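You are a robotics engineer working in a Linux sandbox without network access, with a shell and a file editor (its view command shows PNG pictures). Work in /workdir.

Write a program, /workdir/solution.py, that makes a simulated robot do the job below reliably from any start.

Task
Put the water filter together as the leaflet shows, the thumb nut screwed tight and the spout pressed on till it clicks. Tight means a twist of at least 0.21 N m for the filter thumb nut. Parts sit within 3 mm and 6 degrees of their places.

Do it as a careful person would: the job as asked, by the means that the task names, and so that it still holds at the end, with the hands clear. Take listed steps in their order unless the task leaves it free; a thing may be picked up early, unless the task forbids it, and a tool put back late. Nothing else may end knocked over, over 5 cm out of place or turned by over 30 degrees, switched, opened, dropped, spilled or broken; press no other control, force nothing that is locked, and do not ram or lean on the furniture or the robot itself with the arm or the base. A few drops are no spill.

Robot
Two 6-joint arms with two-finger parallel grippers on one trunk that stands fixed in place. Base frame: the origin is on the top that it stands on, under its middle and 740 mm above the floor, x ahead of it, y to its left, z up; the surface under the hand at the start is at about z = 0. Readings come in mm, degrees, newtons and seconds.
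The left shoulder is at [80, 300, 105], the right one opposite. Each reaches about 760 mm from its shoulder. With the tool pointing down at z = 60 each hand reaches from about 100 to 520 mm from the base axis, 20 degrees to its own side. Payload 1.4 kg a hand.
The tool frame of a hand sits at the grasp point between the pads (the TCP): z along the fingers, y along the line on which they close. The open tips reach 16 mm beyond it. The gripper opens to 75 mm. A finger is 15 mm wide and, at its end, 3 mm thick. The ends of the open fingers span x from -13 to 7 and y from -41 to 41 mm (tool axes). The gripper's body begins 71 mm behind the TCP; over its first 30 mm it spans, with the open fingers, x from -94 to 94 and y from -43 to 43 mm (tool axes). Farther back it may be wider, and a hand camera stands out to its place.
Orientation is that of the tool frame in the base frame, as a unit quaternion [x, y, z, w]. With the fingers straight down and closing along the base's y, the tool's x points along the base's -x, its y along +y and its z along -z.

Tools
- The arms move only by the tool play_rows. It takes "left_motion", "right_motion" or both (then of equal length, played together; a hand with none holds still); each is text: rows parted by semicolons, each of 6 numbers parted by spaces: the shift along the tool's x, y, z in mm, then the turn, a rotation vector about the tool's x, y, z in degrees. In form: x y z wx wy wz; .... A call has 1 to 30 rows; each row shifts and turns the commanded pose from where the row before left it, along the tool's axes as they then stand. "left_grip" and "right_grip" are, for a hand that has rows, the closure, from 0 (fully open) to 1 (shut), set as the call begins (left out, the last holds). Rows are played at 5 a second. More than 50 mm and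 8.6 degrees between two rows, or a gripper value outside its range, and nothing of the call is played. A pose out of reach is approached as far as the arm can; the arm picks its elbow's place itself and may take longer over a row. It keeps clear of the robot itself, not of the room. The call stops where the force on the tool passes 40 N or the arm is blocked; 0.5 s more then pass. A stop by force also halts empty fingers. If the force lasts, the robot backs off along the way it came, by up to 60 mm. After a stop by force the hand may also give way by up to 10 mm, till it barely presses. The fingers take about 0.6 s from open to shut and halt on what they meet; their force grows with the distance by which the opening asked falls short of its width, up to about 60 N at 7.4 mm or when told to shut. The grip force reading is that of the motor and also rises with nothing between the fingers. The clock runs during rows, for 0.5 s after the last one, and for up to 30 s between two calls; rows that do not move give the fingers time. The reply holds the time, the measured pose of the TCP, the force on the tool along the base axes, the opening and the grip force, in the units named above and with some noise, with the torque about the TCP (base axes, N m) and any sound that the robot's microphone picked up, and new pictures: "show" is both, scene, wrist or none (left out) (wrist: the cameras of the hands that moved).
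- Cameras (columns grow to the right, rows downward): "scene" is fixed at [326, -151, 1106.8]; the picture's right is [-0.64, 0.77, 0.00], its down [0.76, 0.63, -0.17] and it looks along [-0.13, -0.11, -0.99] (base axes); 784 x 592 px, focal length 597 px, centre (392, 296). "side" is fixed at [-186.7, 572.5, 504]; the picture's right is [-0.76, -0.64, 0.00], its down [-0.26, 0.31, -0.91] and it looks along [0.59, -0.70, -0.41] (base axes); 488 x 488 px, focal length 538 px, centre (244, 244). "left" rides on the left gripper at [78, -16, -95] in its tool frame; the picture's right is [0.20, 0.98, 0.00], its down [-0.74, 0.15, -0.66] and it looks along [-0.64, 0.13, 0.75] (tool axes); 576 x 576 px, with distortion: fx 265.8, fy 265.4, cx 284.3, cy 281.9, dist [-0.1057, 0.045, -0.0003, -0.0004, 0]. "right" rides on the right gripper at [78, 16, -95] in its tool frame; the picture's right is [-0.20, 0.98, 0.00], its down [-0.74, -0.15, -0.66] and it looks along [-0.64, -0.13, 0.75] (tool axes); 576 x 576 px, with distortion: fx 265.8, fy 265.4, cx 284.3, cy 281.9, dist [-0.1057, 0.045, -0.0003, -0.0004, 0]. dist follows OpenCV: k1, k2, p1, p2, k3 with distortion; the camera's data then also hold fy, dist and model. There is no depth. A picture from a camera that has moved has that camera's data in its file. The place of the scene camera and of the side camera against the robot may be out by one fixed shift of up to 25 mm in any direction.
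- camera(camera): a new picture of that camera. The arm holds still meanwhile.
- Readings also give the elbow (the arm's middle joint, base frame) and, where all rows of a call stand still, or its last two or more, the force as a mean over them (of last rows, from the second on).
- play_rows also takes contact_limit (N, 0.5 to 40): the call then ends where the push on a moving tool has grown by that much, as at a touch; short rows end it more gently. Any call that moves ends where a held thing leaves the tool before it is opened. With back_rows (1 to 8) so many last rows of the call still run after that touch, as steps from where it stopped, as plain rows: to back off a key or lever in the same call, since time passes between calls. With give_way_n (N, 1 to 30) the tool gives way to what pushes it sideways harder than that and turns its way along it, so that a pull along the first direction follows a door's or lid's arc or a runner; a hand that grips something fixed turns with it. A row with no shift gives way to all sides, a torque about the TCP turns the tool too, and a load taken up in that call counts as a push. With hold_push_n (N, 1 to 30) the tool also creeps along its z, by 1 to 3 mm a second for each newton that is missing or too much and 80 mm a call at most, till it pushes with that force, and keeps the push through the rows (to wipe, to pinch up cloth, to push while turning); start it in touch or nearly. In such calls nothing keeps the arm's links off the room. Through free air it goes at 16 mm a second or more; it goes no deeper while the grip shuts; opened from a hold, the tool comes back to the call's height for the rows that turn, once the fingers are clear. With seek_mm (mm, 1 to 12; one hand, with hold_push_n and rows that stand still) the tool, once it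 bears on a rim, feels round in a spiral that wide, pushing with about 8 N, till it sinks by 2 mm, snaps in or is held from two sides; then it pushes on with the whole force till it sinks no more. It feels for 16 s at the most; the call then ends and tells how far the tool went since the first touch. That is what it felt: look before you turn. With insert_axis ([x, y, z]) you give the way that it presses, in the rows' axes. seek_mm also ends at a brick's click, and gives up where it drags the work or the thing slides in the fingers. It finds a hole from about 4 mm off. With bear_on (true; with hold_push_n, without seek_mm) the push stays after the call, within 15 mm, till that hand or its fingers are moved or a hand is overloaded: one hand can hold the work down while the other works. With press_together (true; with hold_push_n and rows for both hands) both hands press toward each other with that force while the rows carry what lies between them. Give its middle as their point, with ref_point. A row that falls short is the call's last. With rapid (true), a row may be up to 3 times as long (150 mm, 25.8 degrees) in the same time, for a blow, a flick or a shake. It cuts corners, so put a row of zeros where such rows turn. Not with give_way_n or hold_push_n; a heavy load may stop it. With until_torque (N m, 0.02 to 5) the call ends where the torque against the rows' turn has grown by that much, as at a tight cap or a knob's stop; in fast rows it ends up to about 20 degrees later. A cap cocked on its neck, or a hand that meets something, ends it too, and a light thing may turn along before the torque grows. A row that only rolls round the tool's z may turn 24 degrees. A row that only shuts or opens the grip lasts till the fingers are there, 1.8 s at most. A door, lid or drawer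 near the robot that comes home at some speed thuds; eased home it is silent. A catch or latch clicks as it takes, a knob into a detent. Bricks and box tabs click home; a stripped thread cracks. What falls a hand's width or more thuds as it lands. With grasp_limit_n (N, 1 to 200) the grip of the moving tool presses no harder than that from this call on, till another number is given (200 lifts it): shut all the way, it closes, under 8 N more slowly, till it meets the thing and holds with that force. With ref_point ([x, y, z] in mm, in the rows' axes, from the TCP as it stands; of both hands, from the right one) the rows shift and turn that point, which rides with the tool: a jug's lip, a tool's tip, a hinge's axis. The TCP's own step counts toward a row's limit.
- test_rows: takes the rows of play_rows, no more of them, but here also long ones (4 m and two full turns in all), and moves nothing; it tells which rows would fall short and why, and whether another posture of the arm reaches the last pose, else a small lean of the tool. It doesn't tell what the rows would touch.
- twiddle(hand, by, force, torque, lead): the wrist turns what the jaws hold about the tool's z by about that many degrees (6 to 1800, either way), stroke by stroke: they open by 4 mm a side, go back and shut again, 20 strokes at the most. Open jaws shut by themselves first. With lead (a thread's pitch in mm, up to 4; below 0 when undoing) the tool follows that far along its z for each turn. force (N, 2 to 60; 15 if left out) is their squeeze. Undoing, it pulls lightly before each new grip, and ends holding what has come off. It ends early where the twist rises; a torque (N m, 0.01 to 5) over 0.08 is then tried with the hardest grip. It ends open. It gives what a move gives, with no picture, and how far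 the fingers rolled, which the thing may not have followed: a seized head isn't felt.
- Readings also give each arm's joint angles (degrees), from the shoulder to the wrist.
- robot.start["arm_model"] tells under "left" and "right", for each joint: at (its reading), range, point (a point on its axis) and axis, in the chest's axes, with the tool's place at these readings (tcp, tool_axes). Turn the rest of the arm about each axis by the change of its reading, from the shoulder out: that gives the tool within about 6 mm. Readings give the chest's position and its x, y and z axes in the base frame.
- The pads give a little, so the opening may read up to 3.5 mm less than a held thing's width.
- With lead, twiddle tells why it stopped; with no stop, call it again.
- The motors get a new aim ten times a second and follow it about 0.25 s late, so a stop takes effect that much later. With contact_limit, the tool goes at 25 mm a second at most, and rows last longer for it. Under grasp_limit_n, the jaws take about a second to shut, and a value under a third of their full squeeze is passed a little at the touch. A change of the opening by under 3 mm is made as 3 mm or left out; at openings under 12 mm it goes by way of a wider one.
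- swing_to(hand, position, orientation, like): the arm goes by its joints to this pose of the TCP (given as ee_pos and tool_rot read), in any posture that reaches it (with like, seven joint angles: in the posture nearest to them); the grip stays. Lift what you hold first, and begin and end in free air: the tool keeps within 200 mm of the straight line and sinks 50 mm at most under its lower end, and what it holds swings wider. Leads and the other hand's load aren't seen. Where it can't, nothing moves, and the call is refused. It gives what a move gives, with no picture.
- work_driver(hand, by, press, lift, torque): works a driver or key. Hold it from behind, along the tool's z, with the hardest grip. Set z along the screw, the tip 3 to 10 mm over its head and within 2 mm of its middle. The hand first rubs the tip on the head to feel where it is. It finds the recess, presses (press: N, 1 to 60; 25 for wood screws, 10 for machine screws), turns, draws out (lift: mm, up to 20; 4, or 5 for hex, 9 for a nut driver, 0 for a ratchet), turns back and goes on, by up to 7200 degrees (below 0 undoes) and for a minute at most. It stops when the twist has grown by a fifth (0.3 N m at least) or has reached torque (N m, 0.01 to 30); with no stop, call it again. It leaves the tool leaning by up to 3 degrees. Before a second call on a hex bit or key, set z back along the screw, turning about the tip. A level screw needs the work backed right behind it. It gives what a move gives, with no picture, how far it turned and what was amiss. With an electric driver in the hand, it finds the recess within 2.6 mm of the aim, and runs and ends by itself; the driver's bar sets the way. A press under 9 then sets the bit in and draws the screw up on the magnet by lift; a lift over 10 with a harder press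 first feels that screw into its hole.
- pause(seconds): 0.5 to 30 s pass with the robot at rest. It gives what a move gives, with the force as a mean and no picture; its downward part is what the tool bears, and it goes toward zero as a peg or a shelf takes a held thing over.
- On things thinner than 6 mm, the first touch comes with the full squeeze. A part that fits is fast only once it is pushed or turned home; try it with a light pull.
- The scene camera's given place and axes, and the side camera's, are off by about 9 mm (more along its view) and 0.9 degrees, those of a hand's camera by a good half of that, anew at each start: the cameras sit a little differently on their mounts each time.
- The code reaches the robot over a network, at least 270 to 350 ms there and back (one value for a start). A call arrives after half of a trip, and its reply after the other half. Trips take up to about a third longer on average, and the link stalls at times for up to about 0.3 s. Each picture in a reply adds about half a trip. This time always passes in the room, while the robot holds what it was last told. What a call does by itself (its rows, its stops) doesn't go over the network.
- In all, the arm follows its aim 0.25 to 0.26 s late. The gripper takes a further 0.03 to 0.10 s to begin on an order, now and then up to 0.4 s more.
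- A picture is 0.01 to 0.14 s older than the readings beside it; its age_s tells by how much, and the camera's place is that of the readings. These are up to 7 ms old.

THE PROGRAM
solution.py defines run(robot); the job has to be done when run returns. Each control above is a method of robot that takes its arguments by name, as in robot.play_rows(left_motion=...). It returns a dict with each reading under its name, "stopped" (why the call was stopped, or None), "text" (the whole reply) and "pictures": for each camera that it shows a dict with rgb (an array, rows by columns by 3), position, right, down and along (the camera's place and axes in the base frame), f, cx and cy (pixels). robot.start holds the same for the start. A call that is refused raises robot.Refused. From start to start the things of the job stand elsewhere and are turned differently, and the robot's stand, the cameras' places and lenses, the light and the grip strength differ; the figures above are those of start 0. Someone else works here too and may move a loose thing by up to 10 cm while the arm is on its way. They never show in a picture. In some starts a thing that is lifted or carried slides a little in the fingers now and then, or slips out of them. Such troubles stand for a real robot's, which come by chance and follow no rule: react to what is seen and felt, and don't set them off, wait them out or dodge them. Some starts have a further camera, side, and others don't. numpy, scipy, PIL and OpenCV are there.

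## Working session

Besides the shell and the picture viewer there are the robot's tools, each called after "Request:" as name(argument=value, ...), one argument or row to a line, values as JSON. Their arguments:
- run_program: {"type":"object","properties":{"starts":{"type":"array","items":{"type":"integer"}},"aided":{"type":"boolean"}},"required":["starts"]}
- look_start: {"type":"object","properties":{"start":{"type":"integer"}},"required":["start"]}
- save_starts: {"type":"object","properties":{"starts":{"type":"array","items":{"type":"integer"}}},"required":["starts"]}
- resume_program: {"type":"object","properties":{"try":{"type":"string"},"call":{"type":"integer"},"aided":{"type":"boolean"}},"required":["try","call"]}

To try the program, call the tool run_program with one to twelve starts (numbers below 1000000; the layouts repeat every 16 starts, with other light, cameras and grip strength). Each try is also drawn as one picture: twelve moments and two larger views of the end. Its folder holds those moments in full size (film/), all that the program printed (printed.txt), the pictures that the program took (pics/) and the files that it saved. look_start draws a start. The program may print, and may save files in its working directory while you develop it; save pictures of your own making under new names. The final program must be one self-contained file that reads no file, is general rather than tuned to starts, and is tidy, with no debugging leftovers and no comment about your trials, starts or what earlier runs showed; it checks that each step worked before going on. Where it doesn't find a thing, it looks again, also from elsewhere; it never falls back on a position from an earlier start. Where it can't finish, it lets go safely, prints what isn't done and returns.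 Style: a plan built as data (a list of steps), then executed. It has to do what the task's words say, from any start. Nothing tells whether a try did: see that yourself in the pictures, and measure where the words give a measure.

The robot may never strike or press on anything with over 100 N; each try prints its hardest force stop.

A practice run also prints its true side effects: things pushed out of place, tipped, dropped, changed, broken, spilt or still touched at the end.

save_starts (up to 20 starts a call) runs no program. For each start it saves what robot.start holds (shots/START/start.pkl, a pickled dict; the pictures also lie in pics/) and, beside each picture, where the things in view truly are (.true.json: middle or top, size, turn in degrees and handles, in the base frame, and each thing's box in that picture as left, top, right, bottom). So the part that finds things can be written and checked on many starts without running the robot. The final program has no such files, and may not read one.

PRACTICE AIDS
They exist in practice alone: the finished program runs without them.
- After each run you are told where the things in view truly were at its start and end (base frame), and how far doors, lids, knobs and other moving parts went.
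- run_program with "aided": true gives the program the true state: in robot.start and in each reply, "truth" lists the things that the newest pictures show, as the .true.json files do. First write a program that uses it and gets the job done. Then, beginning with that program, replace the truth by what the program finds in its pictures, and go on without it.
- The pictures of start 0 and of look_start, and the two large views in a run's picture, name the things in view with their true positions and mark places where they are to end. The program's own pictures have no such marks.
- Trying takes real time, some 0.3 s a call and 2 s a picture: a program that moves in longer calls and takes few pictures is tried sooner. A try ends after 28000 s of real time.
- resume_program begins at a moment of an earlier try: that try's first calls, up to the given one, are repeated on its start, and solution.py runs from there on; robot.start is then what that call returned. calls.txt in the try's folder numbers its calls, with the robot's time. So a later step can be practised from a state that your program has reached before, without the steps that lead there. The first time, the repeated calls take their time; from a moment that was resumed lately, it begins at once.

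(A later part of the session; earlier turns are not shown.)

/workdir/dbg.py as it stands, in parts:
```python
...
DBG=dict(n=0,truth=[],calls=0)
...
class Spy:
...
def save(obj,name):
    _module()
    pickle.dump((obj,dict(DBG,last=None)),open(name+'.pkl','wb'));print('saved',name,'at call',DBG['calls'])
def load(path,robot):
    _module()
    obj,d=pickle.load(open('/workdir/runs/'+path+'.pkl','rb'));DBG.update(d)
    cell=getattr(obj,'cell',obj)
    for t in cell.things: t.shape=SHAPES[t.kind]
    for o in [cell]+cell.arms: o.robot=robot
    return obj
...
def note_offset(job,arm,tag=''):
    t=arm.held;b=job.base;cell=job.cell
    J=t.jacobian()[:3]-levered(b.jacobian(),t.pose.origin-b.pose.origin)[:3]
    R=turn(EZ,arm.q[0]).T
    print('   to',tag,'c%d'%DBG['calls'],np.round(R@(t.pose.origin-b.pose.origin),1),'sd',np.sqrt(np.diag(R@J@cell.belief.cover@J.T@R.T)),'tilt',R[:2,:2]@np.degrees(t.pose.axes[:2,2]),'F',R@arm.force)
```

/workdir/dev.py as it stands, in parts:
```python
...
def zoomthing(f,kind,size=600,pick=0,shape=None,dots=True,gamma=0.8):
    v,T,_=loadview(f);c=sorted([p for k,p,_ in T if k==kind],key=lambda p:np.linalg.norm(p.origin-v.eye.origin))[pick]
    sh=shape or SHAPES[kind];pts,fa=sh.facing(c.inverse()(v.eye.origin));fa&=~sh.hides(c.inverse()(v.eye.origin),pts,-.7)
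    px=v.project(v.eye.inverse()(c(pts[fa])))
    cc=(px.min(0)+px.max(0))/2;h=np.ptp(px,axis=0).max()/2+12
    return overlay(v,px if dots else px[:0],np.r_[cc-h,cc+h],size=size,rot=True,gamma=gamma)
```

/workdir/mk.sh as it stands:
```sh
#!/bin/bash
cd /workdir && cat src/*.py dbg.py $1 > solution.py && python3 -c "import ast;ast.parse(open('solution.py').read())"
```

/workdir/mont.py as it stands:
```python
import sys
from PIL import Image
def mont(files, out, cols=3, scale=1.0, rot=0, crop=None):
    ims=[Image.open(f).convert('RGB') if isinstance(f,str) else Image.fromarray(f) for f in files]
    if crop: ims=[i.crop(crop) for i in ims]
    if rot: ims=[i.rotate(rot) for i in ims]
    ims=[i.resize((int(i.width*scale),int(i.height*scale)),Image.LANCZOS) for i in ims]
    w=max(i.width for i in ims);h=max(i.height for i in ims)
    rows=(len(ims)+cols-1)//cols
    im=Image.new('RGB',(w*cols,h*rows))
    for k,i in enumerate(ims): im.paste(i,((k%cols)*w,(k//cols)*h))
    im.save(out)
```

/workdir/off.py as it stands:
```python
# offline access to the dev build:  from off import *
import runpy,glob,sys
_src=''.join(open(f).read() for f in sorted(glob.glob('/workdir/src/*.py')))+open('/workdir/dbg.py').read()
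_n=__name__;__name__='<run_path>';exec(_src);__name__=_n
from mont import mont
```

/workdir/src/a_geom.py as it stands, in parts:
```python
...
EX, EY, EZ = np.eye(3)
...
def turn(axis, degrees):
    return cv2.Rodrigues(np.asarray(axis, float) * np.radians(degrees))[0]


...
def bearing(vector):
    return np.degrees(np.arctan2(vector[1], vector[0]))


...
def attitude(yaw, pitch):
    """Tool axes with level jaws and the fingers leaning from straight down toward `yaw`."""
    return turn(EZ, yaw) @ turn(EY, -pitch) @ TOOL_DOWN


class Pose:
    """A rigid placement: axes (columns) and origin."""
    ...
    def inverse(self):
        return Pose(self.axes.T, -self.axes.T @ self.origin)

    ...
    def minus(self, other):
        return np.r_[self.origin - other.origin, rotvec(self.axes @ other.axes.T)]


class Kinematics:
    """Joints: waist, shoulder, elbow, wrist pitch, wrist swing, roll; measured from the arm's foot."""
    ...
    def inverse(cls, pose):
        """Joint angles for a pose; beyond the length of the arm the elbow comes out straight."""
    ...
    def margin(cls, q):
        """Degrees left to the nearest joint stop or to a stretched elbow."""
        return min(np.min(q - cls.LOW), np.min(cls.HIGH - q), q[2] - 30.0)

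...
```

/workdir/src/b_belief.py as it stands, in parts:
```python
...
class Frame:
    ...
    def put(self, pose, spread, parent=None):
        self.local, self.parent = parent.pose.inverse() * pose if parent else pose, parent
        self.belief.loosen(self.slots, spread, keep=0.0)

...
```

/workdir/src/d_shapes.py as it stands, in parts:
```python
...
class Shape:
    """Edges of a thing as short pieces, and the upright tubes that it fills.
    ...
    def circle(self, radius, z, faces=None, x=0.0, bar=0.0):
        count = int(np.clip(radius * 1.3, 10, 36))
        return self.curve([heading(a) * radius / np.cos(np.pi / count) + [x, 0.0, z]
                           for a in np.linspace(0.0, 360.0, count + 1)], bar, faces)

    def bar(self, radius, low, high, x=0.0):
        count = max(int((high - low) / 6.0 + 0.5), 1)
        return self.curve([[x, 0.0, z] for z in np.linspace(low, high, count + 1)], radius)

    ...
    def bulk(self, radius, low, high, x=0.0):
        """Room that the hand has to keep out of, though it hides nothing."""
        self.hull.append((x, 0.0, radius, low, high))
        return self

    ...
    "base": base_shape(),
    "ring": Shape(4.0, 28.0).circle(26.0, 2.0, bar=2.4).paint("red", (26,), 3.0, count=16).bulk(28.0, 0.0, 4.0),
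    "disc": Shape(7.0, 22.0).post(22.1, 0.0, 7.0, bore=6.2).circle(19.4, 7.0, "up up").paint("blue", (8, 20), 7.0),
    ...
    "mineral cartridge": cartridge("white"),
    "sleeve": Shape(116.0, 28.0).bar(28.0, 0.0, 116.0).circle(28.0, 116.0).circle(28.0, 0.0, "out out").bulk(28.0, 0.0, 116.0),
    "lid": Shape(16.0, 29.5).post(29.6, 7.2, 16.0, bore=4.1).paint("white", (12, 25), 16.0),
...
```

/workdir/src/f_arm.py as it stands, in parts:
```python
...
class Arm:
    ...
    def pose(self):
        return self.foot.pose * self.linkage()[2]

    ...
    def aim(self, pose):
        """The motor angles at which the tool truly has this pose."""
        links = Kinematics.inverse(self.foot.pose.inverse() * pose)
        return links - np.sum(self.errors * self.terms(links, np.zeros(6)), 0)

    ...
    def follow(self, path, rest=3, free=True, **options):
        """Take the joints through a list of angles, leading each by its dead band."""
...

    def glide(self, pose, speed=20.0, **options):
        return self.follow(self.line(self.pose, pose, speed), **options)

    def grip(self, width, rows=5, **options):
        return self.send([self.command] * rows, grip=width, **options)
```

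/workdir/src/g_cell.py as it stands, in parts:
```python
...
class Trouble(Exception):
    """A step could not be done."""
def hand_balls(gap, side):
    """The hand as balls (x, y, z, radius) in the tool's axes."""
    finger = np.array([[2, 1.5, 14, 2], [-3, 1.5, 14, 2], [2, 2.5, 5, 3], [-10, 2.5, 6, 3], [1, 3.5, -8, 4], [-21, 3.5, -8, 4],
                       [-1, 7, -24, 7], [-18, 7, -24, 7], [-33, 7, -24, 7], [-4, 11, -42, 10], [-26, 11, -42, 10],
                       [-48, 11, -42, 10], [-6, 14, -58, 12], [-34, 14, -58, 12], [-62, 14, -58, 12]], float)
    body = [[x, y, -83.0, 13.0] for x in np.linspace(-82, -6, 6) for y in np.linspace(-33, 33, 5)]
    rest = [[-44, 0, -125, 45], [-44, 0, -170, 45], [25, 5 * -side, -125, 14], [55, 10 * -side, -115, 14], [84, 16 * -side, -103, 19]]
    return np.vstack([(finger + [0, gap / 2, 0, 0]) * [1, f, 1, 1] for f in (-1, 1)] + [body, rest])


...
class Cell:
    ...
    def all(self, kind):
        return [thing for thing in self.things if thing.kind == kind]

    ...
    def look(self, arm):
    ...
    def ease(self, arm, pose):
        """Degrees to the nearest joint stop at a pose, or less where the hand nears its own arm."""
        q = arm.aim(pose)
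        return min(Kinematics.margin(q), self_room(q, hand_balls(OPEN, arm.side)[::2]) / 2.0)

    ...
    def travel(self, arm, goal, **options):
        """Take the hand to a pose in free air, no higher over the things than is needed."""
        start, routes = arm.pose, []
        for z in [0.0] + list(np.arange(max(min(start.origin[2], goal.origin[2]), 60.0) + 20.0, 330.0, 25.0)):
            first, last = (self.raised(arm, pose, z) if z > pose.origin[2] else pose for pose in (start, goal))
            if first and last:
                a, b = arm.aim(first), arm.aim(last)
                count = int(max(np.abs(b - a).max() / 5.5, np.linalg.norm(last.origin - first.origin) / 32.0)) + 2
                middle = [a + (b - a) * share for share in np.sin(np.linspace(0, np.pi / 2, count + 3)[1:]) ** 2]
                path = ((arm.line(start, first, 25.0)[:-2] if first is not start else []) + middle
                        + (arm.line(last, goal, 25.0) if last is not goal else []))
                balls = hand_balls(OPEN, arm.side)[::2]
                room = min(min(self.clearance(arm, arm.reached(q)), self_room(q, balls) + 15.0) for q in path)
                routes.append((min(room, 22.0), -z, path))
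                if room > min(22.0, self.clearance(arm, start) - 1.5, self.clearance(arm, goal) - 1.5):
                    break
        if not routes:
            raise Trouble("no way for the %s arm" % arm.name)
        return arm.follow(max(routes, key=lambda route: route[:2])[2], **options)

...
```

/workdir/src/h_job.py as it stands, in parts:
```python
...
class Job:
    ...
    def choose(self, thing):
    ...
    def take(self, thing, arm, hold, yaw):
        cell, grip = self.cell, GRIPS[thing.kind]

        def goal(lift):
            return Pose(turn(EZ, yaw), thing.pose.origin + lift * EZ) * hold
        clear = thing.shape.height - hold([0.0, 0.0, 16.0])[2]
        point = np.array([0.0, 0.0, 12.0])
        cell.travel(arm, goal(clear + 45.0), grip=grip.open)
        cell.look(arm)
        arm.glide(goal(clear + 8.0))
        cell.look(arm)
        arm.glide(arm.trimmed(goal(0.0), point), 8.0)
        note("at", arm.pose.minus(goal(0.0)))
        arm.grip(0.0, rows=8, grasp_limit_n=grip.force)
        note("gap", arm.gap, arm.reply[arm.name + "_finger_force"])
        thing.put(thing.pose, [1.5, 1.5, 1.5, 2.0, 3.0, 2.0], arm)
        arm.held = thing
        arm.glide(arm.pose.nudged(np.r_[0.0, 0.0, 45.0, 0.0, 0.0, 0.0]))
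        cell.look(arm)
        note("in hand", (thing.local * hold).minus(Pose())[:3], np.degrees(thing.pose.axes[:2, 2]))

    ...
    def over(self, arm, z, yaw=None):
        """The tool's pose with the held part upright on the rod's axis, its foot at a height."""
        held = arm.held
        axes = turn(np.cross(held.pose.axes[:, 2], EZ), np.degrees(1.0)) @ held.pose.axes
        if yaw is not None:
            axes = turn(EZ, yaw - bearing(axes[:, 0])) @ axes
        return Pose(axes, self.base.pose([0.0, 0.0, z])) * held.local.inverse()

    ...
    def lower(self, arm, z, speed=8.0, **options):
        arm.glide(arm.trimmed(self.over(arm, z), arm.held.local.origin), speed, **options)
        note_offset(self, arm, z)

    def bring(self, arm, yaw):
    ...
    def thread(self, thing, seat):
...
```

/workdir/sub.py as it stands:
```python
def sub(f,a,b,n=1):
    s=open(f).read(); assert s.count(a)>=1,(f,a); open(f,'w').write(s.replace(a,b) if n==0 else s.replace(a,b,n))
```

```bash
cd /workdir && grep -v "look" runs/015_start0/printed.txt | cut -c1-130 | head -70; sed -n 165,185p runs/015_start0/calls.txt; python3 - <<'E'
from dev import *
R='runs/015_start0/o%03d_r.jpg'
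mont([R%i for i in (51,52,53,54,55,56)],'v/a.png',3,0.55)
E
```

```text
   choose ring right [-15.7 -16.4   8.    7.3] [68.1 14.4]
   at [ 0.2  1.   1.7 -0.6  0.6  0.3]
   gap 4.8 11.0
   in hand [-30.2 -16.3   9.8] [-1.   1.2]
   to 170.0 c35 [ -1.2   0.6 172.2] sd [1.  1.  1.1] tilt [ 0.  -0.6] F [ 2.3 -1.7  3.4]
   to 170.0 c37 [  1.1  -1.4 166.1] sd [0.8 0.7 0.9] tilt [1.3 0.2] F [-1.8  0.5 -1. ]
   to 170.0 c38 [ -0.4  -0.3 171.3] sd [0.8 0.8 0.8] tilt [ 0.1 -0.1] F [ 1.4 -0.9  0.8]
   to 140.0 c39 [  0.1  -0.3 137.5] sd [0.8 0.7 0.9] tilt [1.4 0. ] F [-0.7 -0.3  1.1]
   to 120.0 c40 [ -0.1  -0.1 118.6] sd [0.9 0.7 0.9] tilt [0.1 0.2] F [ 3.6 -0.3  2.7]
   to 36.5 c41 [-0.  -0.2 34.8] sd [1.  0.7 0.9] tilt [0.3 0.4] F [0.3 0.5 3.3]
saved p0 at call 44
   choose disc right [-15.8 -16.5 -17.2   8.    7.3   6.6] [-39.4  14.5]
   at [ 1.3 -1.3  1.1  1.   1.3 -0.7]
   gap 42.8 16.4
   in hand [-0.5 -2.9  0.2] [ 0.3 -1.7]
   to 170.0 c56 [ -0.3   0.  169.9] sd [0.7 0.6 0.7] tilt [-0.2  1.5] F [ 0.6 -0.1  2.2]
   to 140.0 c58 [  0.2   0.1 140.2] sd [0.6 0.5 0.6] tilt [0.8 1.5] F [2.9 0.3 1.6]
   to 120.0 c59 [  1.   -0.8 120.6] sd [0.6 0.5 0.6] tilt [1.  1.8] F [ 1.6 -0.1  2.7]
   to 77.0 c60 [ 0.6 -1.  81.2] sd [0.7 0.5 0.6] tilt [0.7 1.9] F [1.3 0.2 7.3]
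saved p1 at call 63
   choose carbon cartridge right [-15.8 -16.5 -17.2 -18.    6.3   7.3   6.6   5.9] [-36.   14.4]
   at [-0.6  0.1 -0.2 -1.5 -1.1  1.2]
   gap 43.7 13.3
   in hand [-4.2 -3.5 -1.2] [ 1.5 -0.8]
   to 170.0 c74 [  1.4  -0.1 170.8] sd [0.6 0.5 0.5] tilt [ 0.4 -0.3] F [ 1.3 -0.6  3.6]
   to 170.0 c76 [  0.1   0.3 170.9] sd [0.4 0.5 0.4] tilt [1. 0.] F [ 0.4 -0.   0.2]
   to 140.0 c77 [  1.1  -0.4 140.9] sd [0.6 0.4 0.5] tilt [0.1 0.3] F [3.8 1.  2. ]
   to 120.0 c78 [  0.7  -0.6 120.5] sd [0.6 0.4 0.5] tilt [0.6 0.4] F [1.3 0.2 2.5]
   to 58.5 c79 [ 1.2 -1.1 64.3] sd [0.6 0.5 0.5] tilt [-0.3  0.4] F [-2.5  1.9  9.4]
saved p2 at call 82
   choose disc right [-15.8 -16.5 -17.2   8.    7.3   6.6] [-48.8  14.4]
   at [-0.6  0.5 -0.6 -0.7 -0.4 -0.4]
   gap 42.3 16.3
   in hand [ 1.  -3.5  0.8] [-0.5  0.4]
   to 170.0 c93 [  0.6  -0.2 169.4] sd [0.6 0.7 0.7] tilt [ 0.9 -0.5] F [2.2 1.1 3.3]
   to 170.0 c95 [  0.7  -0.3 169.7] sd [0.4 0.6 0.6] tilt [ 0.9 -0.5] F [0.8 0.5 0.8]
   to 170.0 c96 [  0.7  -0.2 169.7] sd [0.4 0.6 0.6] tilt [ 0.9 -0.5] F [ 0.2  0.  -0.3]
   to 170.0 c97 [  0.7  -0.2 169.7] sd [0.4 0.6 0.6] tilt [ 0.9 -0.5] F [ 0.4 -0.  -0.6]
   to 140.0 c98 [  0.4  -0.3 141. ] sd [0.6 0.6 0.6] tilt [-0.3 -0.5] F [4.  0.1 2.4]
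   to 120.0 c99 [  0.3  -0.4 120.6] sd [0.6 0.6 0.6] tilt [-0.  -0.5] F [2.9 0.3 0.8]
   to 75.0 c100 [ 0.3 -0.3 79.8] sd [0.7 0.6 0.6] tilt [-0.4 -0.5] F [1.2 0.3 9.9]
saved p3 at call 103
   choose resin cartridge right [-15.8 -16.5 -17.2 -17.9   6.5   7.3   6.6   5.9] [-43.1  14.3]
   at [ 0.   0.3  1.2 -0.4 -1.1 -1.3]
   gap 42.6 16.7
   in hand [-2.1 -4.   2.5] [ 1.4 -1.4]
   to 170.0 c114 [  1.5  -0.4 168.9] sd [0.5 0.5 0.5] tilt [ 0.2 -0.5] F [ 1.3 -0.   1.6]
   to 170.0 c116 [  1.1  -0.6 169.3] sd [0.3 0.4 0.4] tilt [ 0.6 -0.3] F [-0.6 -0.4 -1.5]
   to 170.0 c117 [  1.1  -0.6 169.3] sd [0.4 0.4 0.4] tilt [ 0.6 -0.3] F [-0.2 -0.2 -0.7]
   to 170.0 c118 [  1.1  -0.6 169.3] sd [0.4 0.4 0.4] tilt [ 0.6 -0.3] F [-0.8  0.1 -0.5]
   to 140.0 c119 [  0.6  -0.2 141.4] sd [0.5 0.4 0.5] tilt [-0.1 -0.5] F [ 3.7 -0.5  2.3]
   to 120.0 c120 [  1.3  -0.  120.3] sd [0.6 0.5 0.5] tilt [ 0.4 -0.5] F [0.7 0.1 1. ]
   to 67.0 c121 [ 0.1 -0.2 67.2] sd [0.6 0.5 0.5] tilt [ 0.8 -0.5] F [-1.2 -0.3  3.2]
saved p4 at call 124
   choose disc right [-15.8 -16.5 -17.2   8.    7.3   6.6] [-55.8  14.3]
   at [ 1.3 -1.4  0.3  1.1  1.   0.4]
   gap 43.1 16.1
   in hand [ 2.7 -3.7  0.8] [ 0.6 -0.7]
   to 170.0 c135 [ -1.   -0.2 168.8] sd [0.5 0.7 0.7] tilt [0.6 0.5] F [ 1.8 -0.2  3.3]
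   to 170.0 c137 [ -0.1  -0.3 169.8] sd [0.4 0.6 0.6] tilt [0.3 0.6] F [-2.2  0.5 -2.9]
   to 140.0 c138 [ -0.1  -0.1 141. ] sd [0.5 0.6 0.6] tilt [1.2 0.5] F [2.6 0.5 2.3]
   to 120.0 c139 [  0.9  -0.3 118.9] sd [0.6 0.6 0.6] tilt [1.4 0.6] F [2.1 0.3 1.7]
   to 97.0 c140 [ 0.5 -0.2 96.8] sd [0.6 0.6 0.6] tilt [1.5 0.5] F [2.5 1.  2.6]
saved p5 at call 143
   choose mineral cartridge right [-15.7 -16.5 -17.2 -17.9   6.5   7.3   6.6   5.9] [-27.5  14.2]
   at [-0.7  0.1  0.6 -1.3 -1.6  1.2]
   gap 43.7 17.2
   in hand [-1.5 -3.   1.7] [ 1.  -2.1]
   to 170.0 c154 [ -0.3  -0.5 166.6] sd [0.6 0.4 0.5] tilt [ 0.9 -0.9] F [ 2.1 -0.7  3.1]
   to 140.0 c156 [  0.8  -0.7 142.4] sd [0.6 0.3 0.5] tilt [-0.3 -0.8] F [4.1 0.4 2.8]
165 431.1 s play_rows
166 434.3 s play_rows
167 437.9 s play_rows
168 440.4 s play_rows
169 441.4 s play_rows
170 447.9 s play_rows
171 451.6 s play_rows
172 452.6 s play_rows
173 459.0 s play_rows
174 462.0 s play_rows
175 463.0 s play_rows
176 468.7 s play_rows
177 474.9 s play_rows
178 481.2 s play_rows
179 487.8 s play_rows
180 493.1 s play_rows
181 498.9 s play_rows
182 500.9 s play_rows
183 503.7 s play_rows
184 504.8 s play_rows
```

View /workdir/v/a.png

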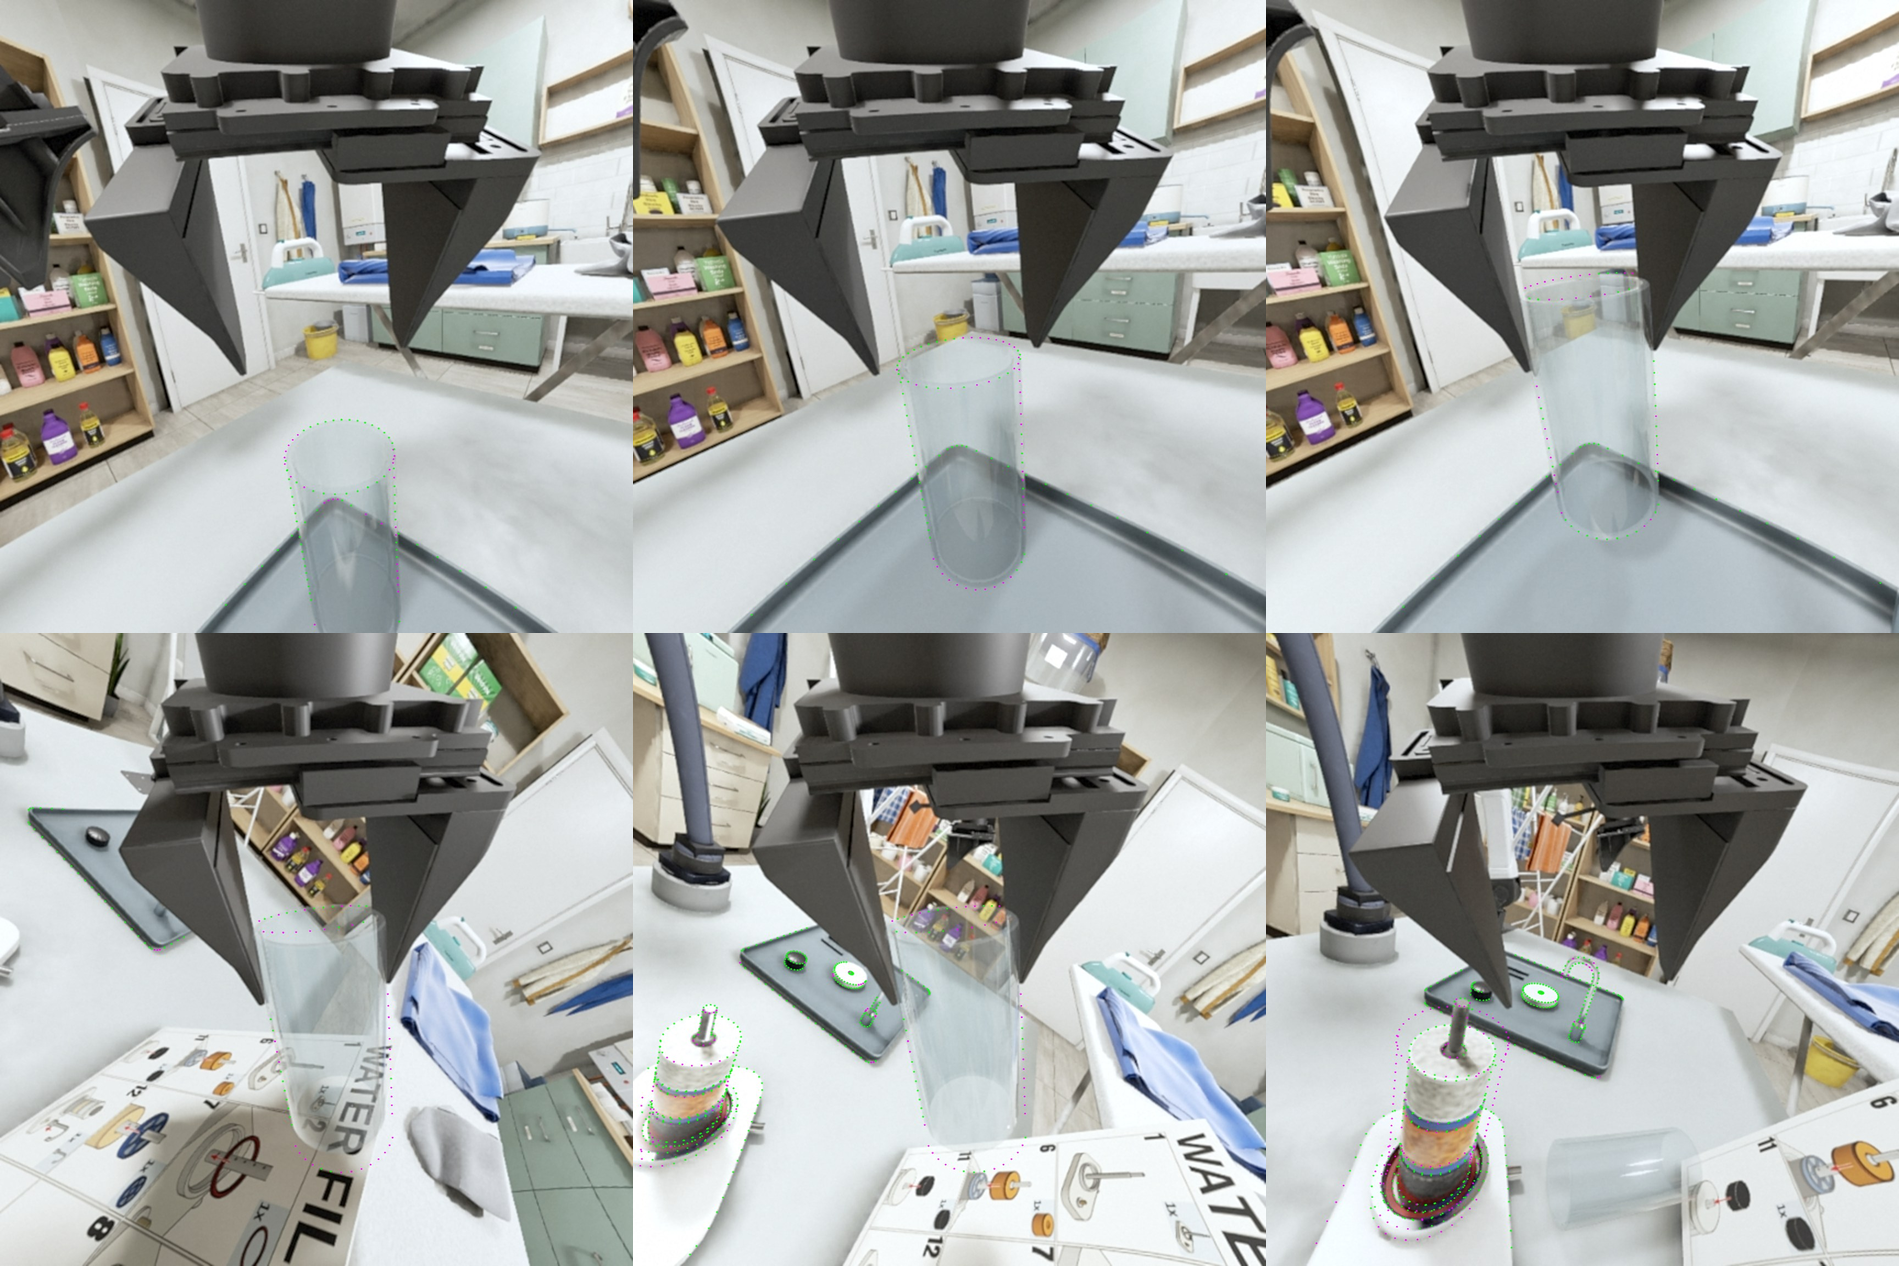

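```bash
cd /workdir && python3 - <<'E'
from dev import *
R='runs/015_start0/v%03d.pkl'
def enh(im):
    f=im.astype(np.float32);b=cv2.GaussianBlur(f,(0,0),14);return np.clip(128+(f-b)*5,0,255).astype(np.uint8)
ims=[]
for f in (R%51,R%52,R%53,'runs/010_start0/v001.pkl'):
    try:
        a=zoomthing(f,'sleeve',size=620,dots=False);b=zoomthing(f,'sleeve',size=620)
    except Exception as e: continue
    m=(b!=a).any(2);e=enh(a);e[m]=b[m];ims.append(e)
for k in (31,38,44):
    ims.append(zoomthing(R%{31:18,38:47,44:12}[k],{31:'disc',38:'mineral cartridge',44:'ring'}[k],size=620))
mont(ims,'v/a.png',3)
E
```

```text
(no output)
```

View /workdir/v/a.png

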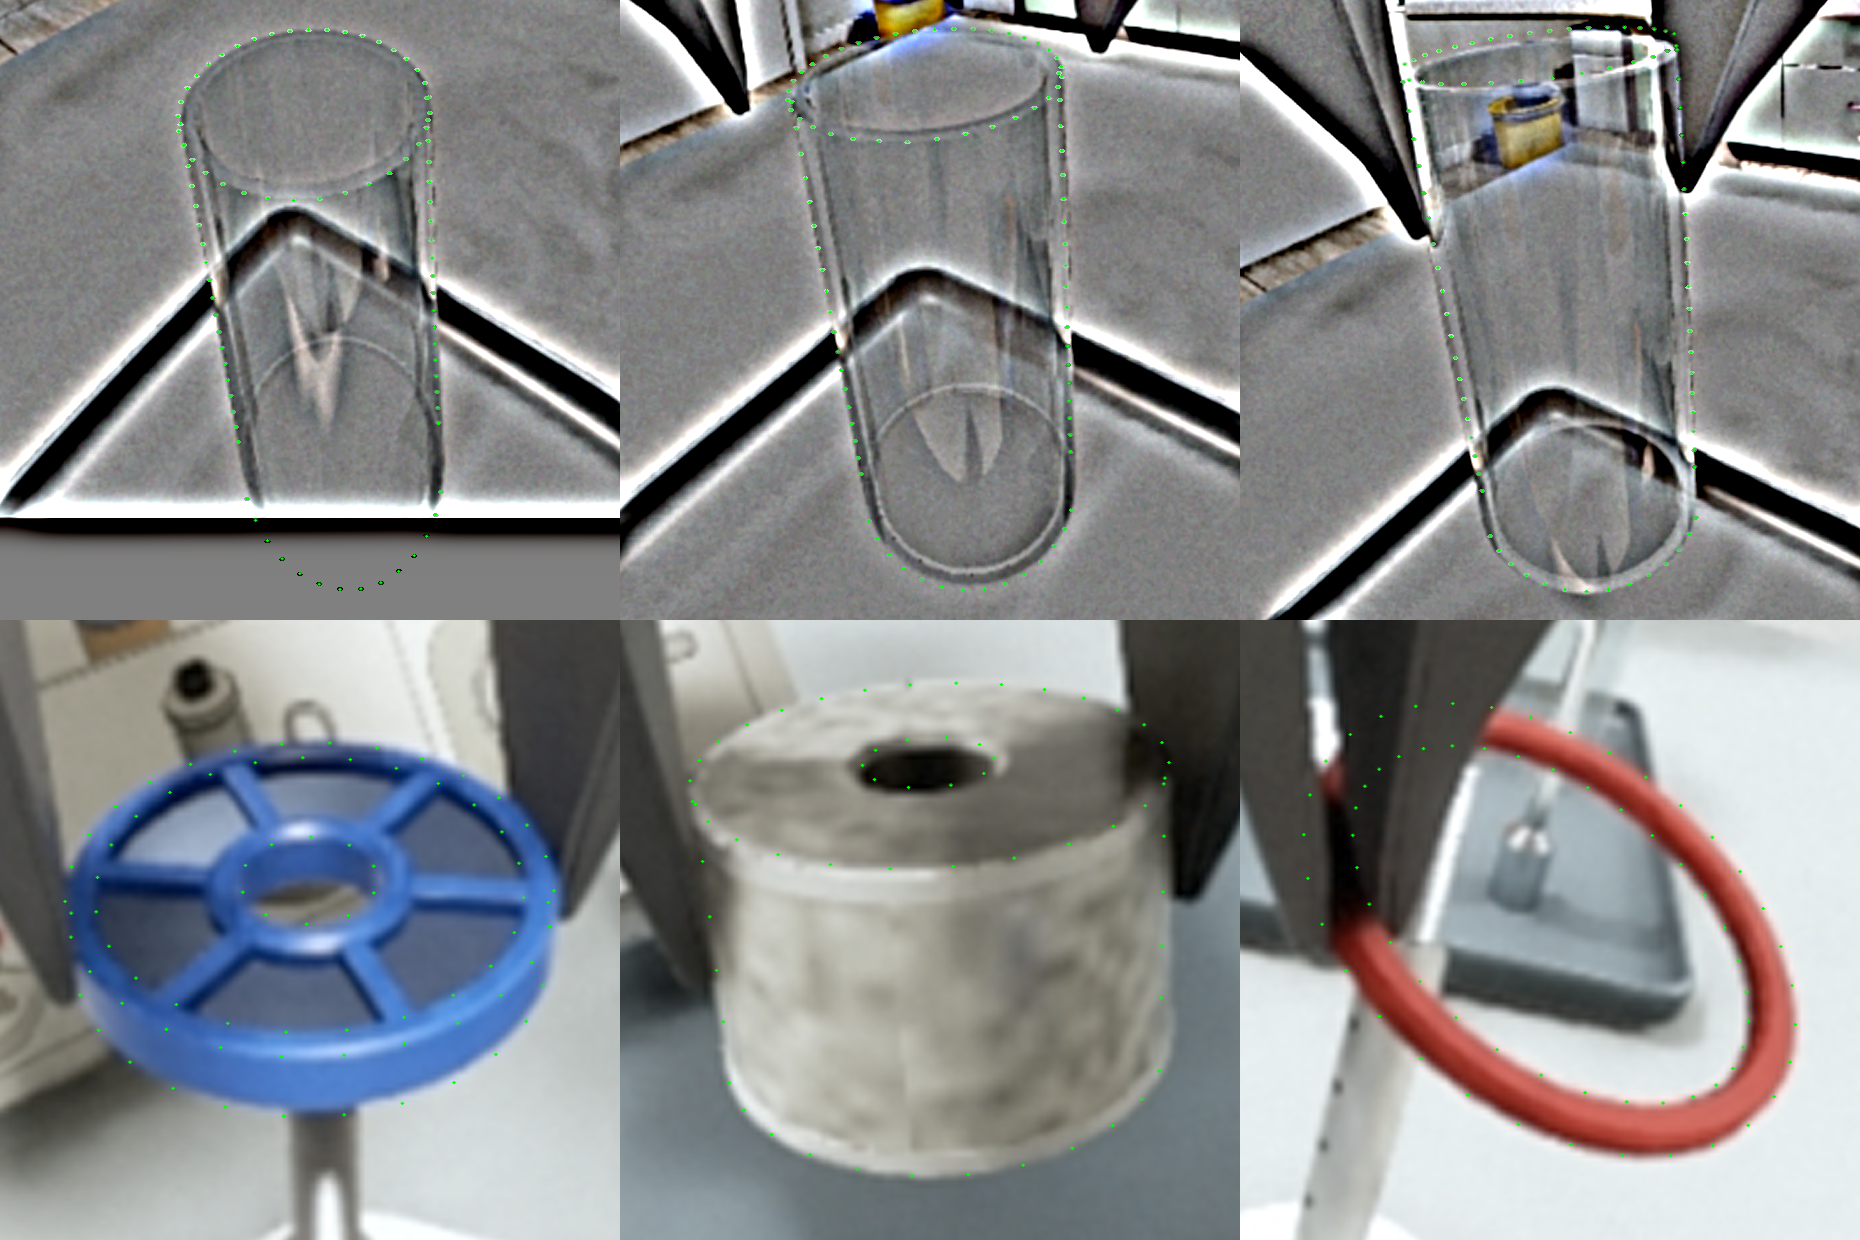

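```bash
cd /workdir && python3 - <<'E'
from sub import sub
sub('src/h_job.py','''        thing.put(thing.pose, [1.5, 1.5, 1.5, 2.0, 3.0, 2.0], arm)''','''        thing.put(Pose(turn(EZ, yaw), thing.pose.origin), [1.5, 1.5, 1.5, 2.0, 3.0, 2.0], arm)''')
sub('src/h_job.py','(thing.local * hold).minus(Pose())[:3]','thing.local.minus(hold.inverse())')
sub('src/g_cell.py','[[x, y, -83.0, 13.0]','[[x, y, -75.0, 13.0]')
sub('src/f_arm.py','''    def glide(self, pose, speed=20.0, **options):
''','''    def glide(self, pose, speed=20.0, **options):
        if Kinematics.margin(self.aim(pose)) < -3.0:
            raise Trouble("the %s arm does not reach far enough" % self.name)
''')
sub('src/g_cell.py','''        start, routes = arm.pose, []
''','''        start, routes = arm.pose, []
        if self.ease(arm, goal) < -3.0:
            raise Trouble("the %s arm does not reach far enough" % arm.name)
''')
sub('src/d_shapes.py','''.circle(26.0, 2.0, bar=2.4)''','''.circle(26.0, 2.0, bar=2.1)''')
sub('src/d_shapes.py','''Shape(116.0, 28.0).bar(28.0, 0.0, 116.0).circle(28.0, 116.0).circle(28.0, 0.0, "out out").bulk(28.0, 0.0, 116.0),''','''Shape(116.0, 28.0).bar(27.6, 0.0, 116.0).circle(27.6, 116.0).circle(27.6, 0.0, "out out").bulk(28.0, 0.0, 116.0),''')
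E
cat > x5.py <<'E'
def run(robot):
    robot=Spy(robot);job=load('015_start0/p6',robot);cell=job.cell
    for k,(kind,seat) in enumerate([('sleeve',26),('lid',135)]):
        thing=min([t for t in cell.all(kind) if not t.parent],key=lambda t:np.linalg.norm(t.pose.origin-job.base.pose.origin))
        job.thread(thing,seat)
        save(job,'p%d'%(k+7))
    thing=cell.all('nut')[0]
    arm, hold, at_pick, at_rod = job.choose(thing)
    job.take(thing, arm, hold, at_pick)
    job.bring(arm, at_rod)
    save(job,'p9')
E
./mk.sh x5.py
```

```text
(no output)
```

Request:
resume_program(
  try="015_start0",
  call=161,
  aided=true,
)

```text
start 0: the program ran to its end; ended at 551 s after 52 calls; force stops 0; side effects: wf nut is still touched; picture: runs/016_start0/film.png
truly, at the start (base frame, mm): filter base middle [348.0, -243.0, 82.0], turned -57.0 degrees; seal ring middle [220.0, 124.0, 15.0], turned -89.0 degrees; strainer disc middle [260.0, -472.0, 17.0], turned -90.0 degrees; carbon cartridge middle [380.0, -540.0, 21.0], turned -90.0 degrees; strainer disc middle [260.0, -540.0, 17.0], turned -90.0 degrees; resin cartridge middle [380.0, -608.0, 21.0], turned -90.0 degrees; strainer disc middle [260.0, -608.0, 17.0], turned -90.0 degrees; mineral cartridge middle [380.0, -472.0, 21.0], turned -90.0 degrees; filter sleeve middle [380.0, 127.0, 64.0], turned -89.0 degrees; filter lid middle [296.0, 70.0, 14.0], turned -89.0 degrees; filter thumb nut middle [222.0, 14.0, 16.0], turned -89.0 degrees; filter spout middle [360.0, 12.0, 66.0], turned -179.0 degrees; cartridge tray middle [330.0, -540.0, 9.0], turned -90.0 degrees; small washing tub middle [315.0, -780.0, 45.0], turned -90.0 degrees; small yellow t-shirt middle [326.0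, -788.0, 36.0], its own corners (two of the hem, then the upper outer ends) [[301.0, -836.0, 5.0], [309.0, -768.0, 5.0], [294.0, -704.0, 5.0], [367.0, -833.0, 5.0]], the middle of its top edge [344.0, -728.0, 40.0], 19% lying open; housing tray middle [296.0, 70.0, 10.0], turned -89.0 degrees
truly, at the end (base frame, mm): filter base middle [348.0, -243.0, 82.0], turned -58.0 degrees; seal ring middle [337.0, -226.0, 24.0], turned -125.0 degrees; strainer disc middle [337.0, -226.0, 25.0], turned -67.0 degrees; carbon cartridge middle [337.0, -226.0, 44.0], turned -74.0 degrees; strainer disc middle [337.0, -226.0, 62.0], turned -82.0 degrees; resin cartridge middle [336.0, -227.0, 81.0], turned -76.0 degrees; strainer disc middle [336.0, -226.0, 99.0], turned -77.0 degrees; mineral cartridge middle [337.0, -226.0, 118.0], turned -78.0 degrees; filter sleeve middle [336.0, -226.0, 84.0], turned -126.0 degrees; filter lid middle [336.0, -226.0, 144.0], turned -132.0 degrees; filter thumb nut middle [336.0, -227.0, 179.0], turned -136.0 degrees; filter spout middle [360.0, 12.0, 66.0], turned -179.0 degrees; filter leaflet middle [598.0, -326.0, 133.0], turned -90.0 degrees; housing tray middle [296.0, 71.0, 10.0], turned -89.0 degrees; cartridge tray middle [330.0, -539.0, 9.0], turned -90.0 degrees
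5 0.4 0.4] tilt [ 0.7 -0.2] F [-1.6 -1.1 -3.3]
   to 170.0 c175 [  0.6  -0.7 170.7] sd [0.5 0.4 0.4] tilt [ 0.7 -0.2] F [-1.6 -1.  -2.1]
   to 170.0 c176 [  0.6  -0.7 170.7] sd [0.5 0.5 0.4] tilt [ 0.7 -0.3] F [-1.  -0.2 -2.5]
   to 140.0 c177 [  1.2  -0.2 140.5] sd [0.7 0.5 0.5] tilt [ 0.1 -0.5] F [2.4 0.7 3.4]
   to 120.0 c178 [  2.3  -0.1 119.7] sd [0.7 0.5 0.5] tilt [ 1.2 -0.5] F [0.8 1.1 1.9]
   to 27.0 c179 [-0.  0. 32.] sd [0.8 0.5 0.6] tilt [-0.  -0.5] F [1.3 0.4 4.3]
   look 56 c182 r jump [ 0.1 -0.   0.3 -0.  -0.   0. ] tr9 ba8 ri7 re7 mi8 di6 di8 di8 CA5 SL5 sp9
saved p7 at call 182
   choose lid right [-15.7 -16.4 -17.1   6.1   7.3   6.6] [56.4 14.5]
   look 57 c184 r jump [-0.1  0.3  0.3  0.1 -0.1  0. ] tr8 li10 sp8
   look 58 c186 r jump [ 0.1 -0.4  0.  -0.  -0.  -0. ] tr7 li10 NU0 sp7
   at [ 0.8  0.8  1.3 -1.3  0.9 -0.2]
   gap 58.0 16.9
   look 59 c190 r jump [-0.  -0.2 -0.5 -0.1  0.  -0. ] tr9 li10 NU0 sp7
   in hand [ 0.4 -0.1  1.   0.1 -1.7 -0.3] [0.4 0.8]
   look 60 c192 r jump [-0.2 -0.2 -0.  -0.   0.  -0.1] tr10 tr10 ba8 ri6 re7 li9 mi8 di5 di7 di8 CA5 sl6 sp9
   to 170.0 c193 [  1.   -0.1 169.6] sd [0.7 0.3 0.5] tilt [ 0.7 -0.3] F [ 2.1 -0.   1.9]
   look 61 c194 r jump [ 0.2 -0.1  0.1 -0.  -0.1  0.1] tr10 tr10 ba8 RI5 re7 li9 mi8 DI5 di8 di8 CA5 sl7 sp10
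   to 170.0 c195 [  1.1  -0.4 169.7] sd [0.5 0.3 0.4] tilt [ 0.6 -0.2] F [-0.8  0.3 -1.2]
   to 170.0 c196 [  1.1  -0.3 169.7] sd [0.5 0.3 0.4] tilt [ 0.6 -0.2] F [-0.7  0.6 -1.6]
   to 170.0 c197 [  1.1  -0.3 169.7] sd [0.5 0.3 0.4] tilt [ 0.6 -0.2] F [-1.2  0.  -1.4]
   to 136.0 c198 [  1.4  -0.5 136.4] sd [0.7 0.3 0.5] tilt [-0.3 -0.2] F [4.5 0.1 2.2]
   look 62 c201 r jump [ 0.1 -0.1 -0.1  0.   0.  -0.1] tr10 tr10 ba8 ri6 re6 li9 mi7 DI5 di7 di6 CA4 sl6 sp9
saved p8 at call 201
   choose nut right [-15.7 -16.4 -17.1  -0.9   5.3   6.6] [61.3 14.6]
   look 63 c203 r jump [-0.2  0.4 -0.2  0.   0.   0.1] tr9 nu8 sp8
   look 64 c205 r jump [-0.6  0.2  0.2  0.   0.   0.1] tr9 nu9 sp9
   at [ 0.3  1.4  1.4 -2.1  1.   0.7]
   gap 30.8 17.5
   look 65 c209 r jump [ 0.3 -0.2 -0.1 -0.  -0.  -0. ] tr8 nu8 sp8
   in hand [ 0.5 -0.1 -1.2  0.5 -1.9  0.6] [0.  0.8]
   look 66 c211 r jump [ 0.  -0.1  0.  -0.  -0.   0. ] tr9 tr10 ba7 ri6 re8 li9 mi8 DI5 di8 di7 CA5 nu8 sl6 sp9
   to 170.0 c212 [  0.2  -0.6 168.8] sd [0.8 0.4 0.6] tilt [-0.2 -0.5] F [2.2 0.2 2.4]
   look 67 c213 r jump [ 0.   0.2  0.1  0.  -0.   0. ] tr10 tr10 ba8 RI5 re7 li9 mi8 DI5 di7 di7 CA4 nu8 sl7 sp10
saved p9 at call 213
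```

```bash
cd /workdir && python3 - <<'E'
from dev import *
R='runs/016_start0/v%03d.pkl'
mont([zoomthing(R%56,'sleeve',size=620),zoomthing(R%60,'lid',size=620),zoomthing(R%62,'lid',size=620),zoomthing(R%64,'nut',size=620,gamma=.5),zoomthing(R%66,'nut',size=620,gamma=.5),zoomthing(R%67,'base',size=620)],'v/a.png',3)
E
python3 - <<'E'
from off import *
for r in range(200,460,20):
    out=[]
    for pitch in (0,3,6,10):
        zs=[z for z in range(140,240) if all(Kinematics.inverse(Pose(attitude(y,0)@np.eye(3) if pitch==0 else turn(EY,-pitch)@attitude(y,0),[r,0,z-105]))[3]<89.5 for y in (-60,0,60))]
        out.append(max(zs or [0]))
    print(r,out)
job=load('016_start0/p9',None)
for a in job.cell.arms: print(a.errors[0],a.errors[1])
E
```

```text
200 [183, 193, 204, 218]
220 [185, 196, 207, 222]
240 [185, 197, 208, 224]
260 [183, 195, 207, 224]
280 [180, 192, 205, 222]
300 [174, 188, 201, 219]
320 [167, 181, 196, 214]
340 [158, 173, 188, 208]
360 [147, 163, 179, 200]
380 [0, 151, 168, 190]
400 [0, 0, 154, 177]
420 [0, 0, 0, 162]
440 [0, 0, 0, 143]
[ 0.   0.  -1.3 -1.8 -0.4 -1.1] [0.  0.1 0.2 0.2 0.5 0. ]
[-0.  -0.  -0.6 -1.4 -0.7 -0.6] [0.  0.1 0.1 0.3 0.5 0. ]
```

View /workdir/v/a.png

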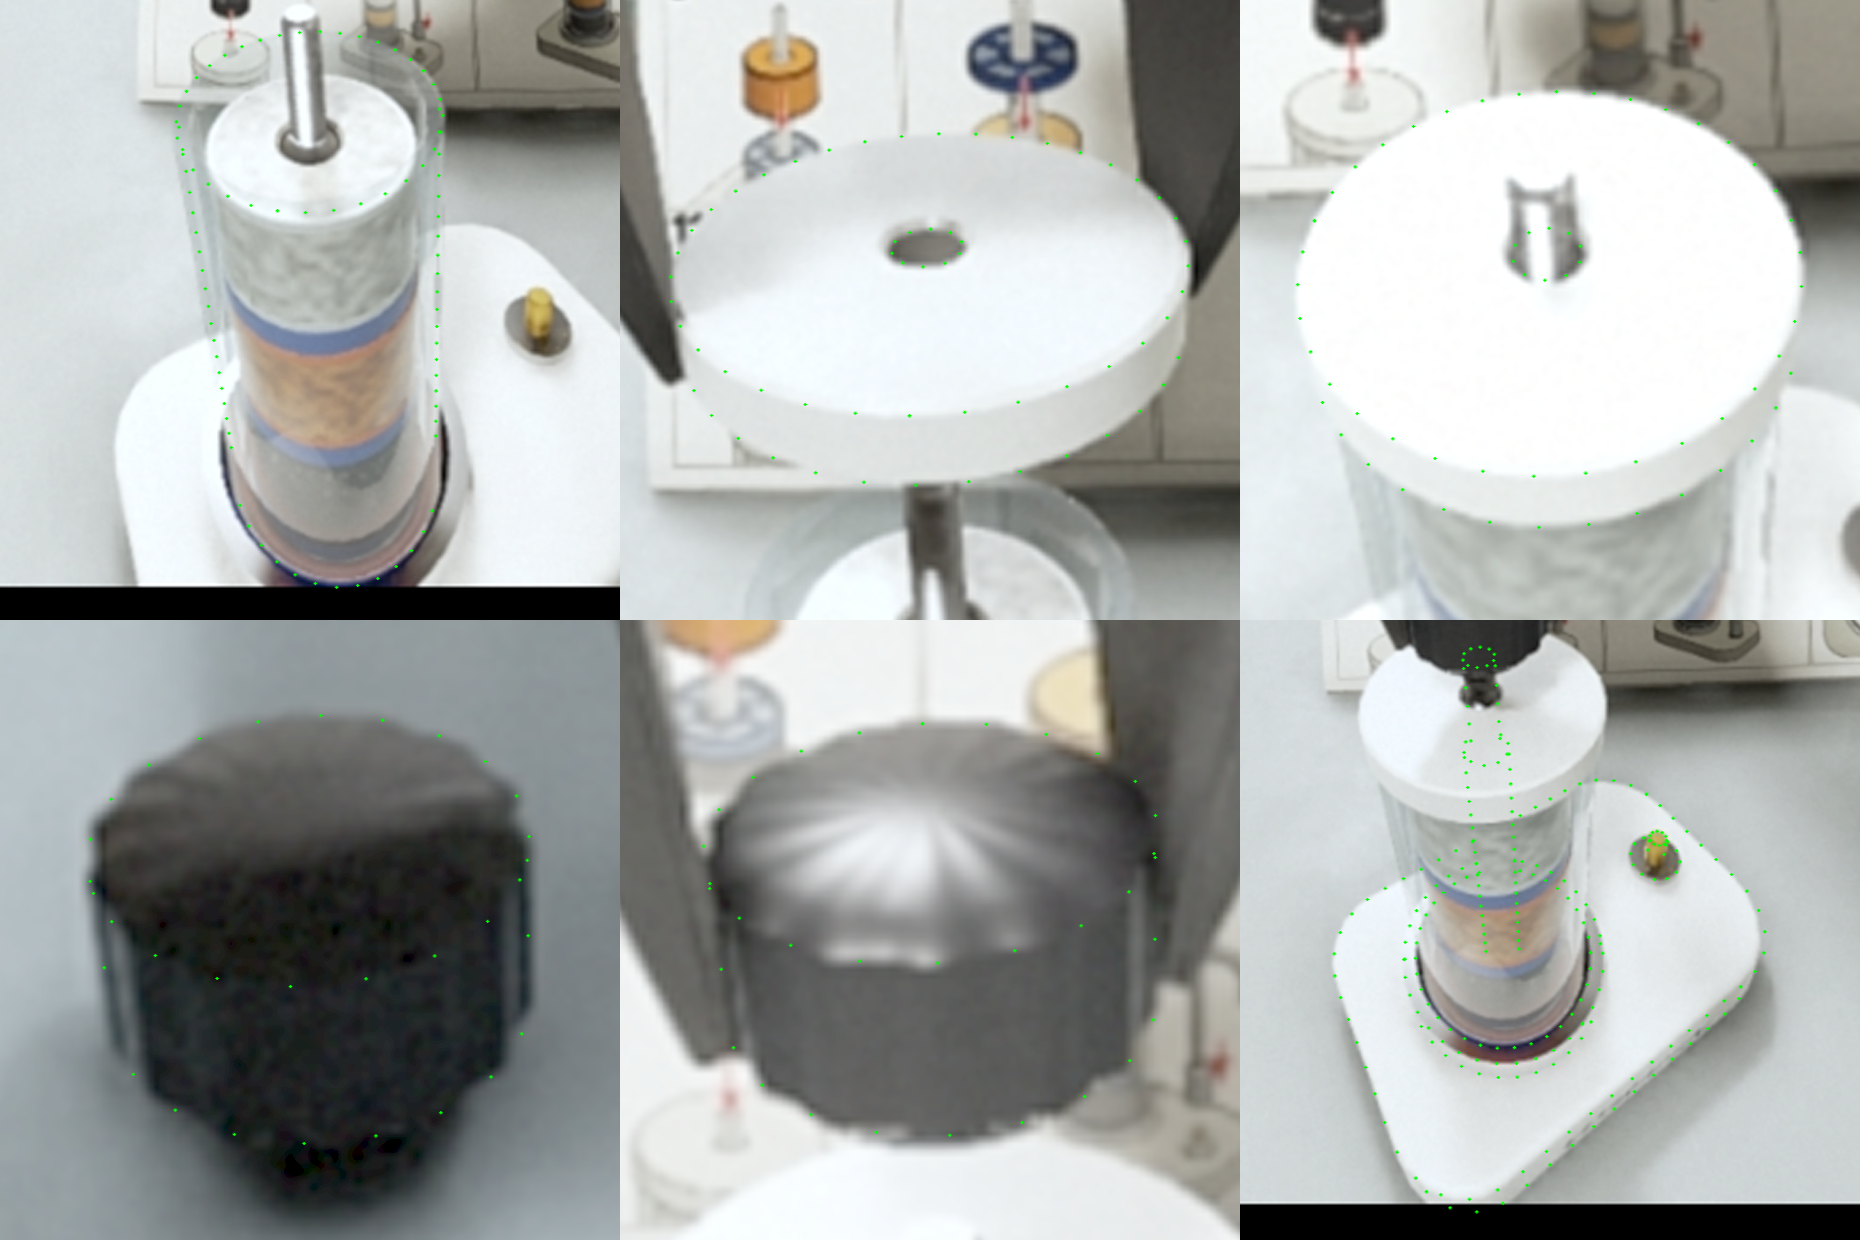

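```bash
cd /workdir && cat > x6.py <<'E'
def run(robot):
    robot=Spy(robot);job=load('016_start0/p9',robot);cell=job.cell;arm=cell.arms[1];nut=arm.held
    np.set_printoptions(precision=2)
    def tell(tag): note_offset(job,arm,tag);print('      yaw %.1f'%bearing(nut.pose.axes[:,0]),'T',arm.torque,'gap',arm.gap,[(t['centre'],t['yaw'],{k:v for k,v in t.items() if k not in('name','centre','yaw','size','box','foot_top_z')}) for t in DBG['truth'] if 'nut' in t['name']])
    y0=bearing(nut.pose.axes[:,0])
    arm.glide(job.over(arm,169,y0+45),10);job.lower(arm,168);cell.look(arm);tell('ready')
    for z in (163,158,153):
        job.lower(arm,z,4,free=False)
    cell.look(arm);tell('down')
    z=nut.pose.origin[2]
    for k in range(3):
        path=[arm.aim(job.over(arm,z-5,y0+45-30*k-a)) for a in np.linspace(5,30,6)]
        arm.follow(path,free=False);cell.look(arm);tell('turn')
    save(job,'n1')
    arm.grip(45);arm.held=None;nut.put(nut.pose,[.5,.5,1,2,2,0],job.base)
    cell.look(arm);print(job.base.pose.inverse()(nut.pose.origin),np.degrees(nut.pose.axes[:2,2]))
    save(job,'n2')
E
./mk.sh x6.py
```

```text
(no output)
```

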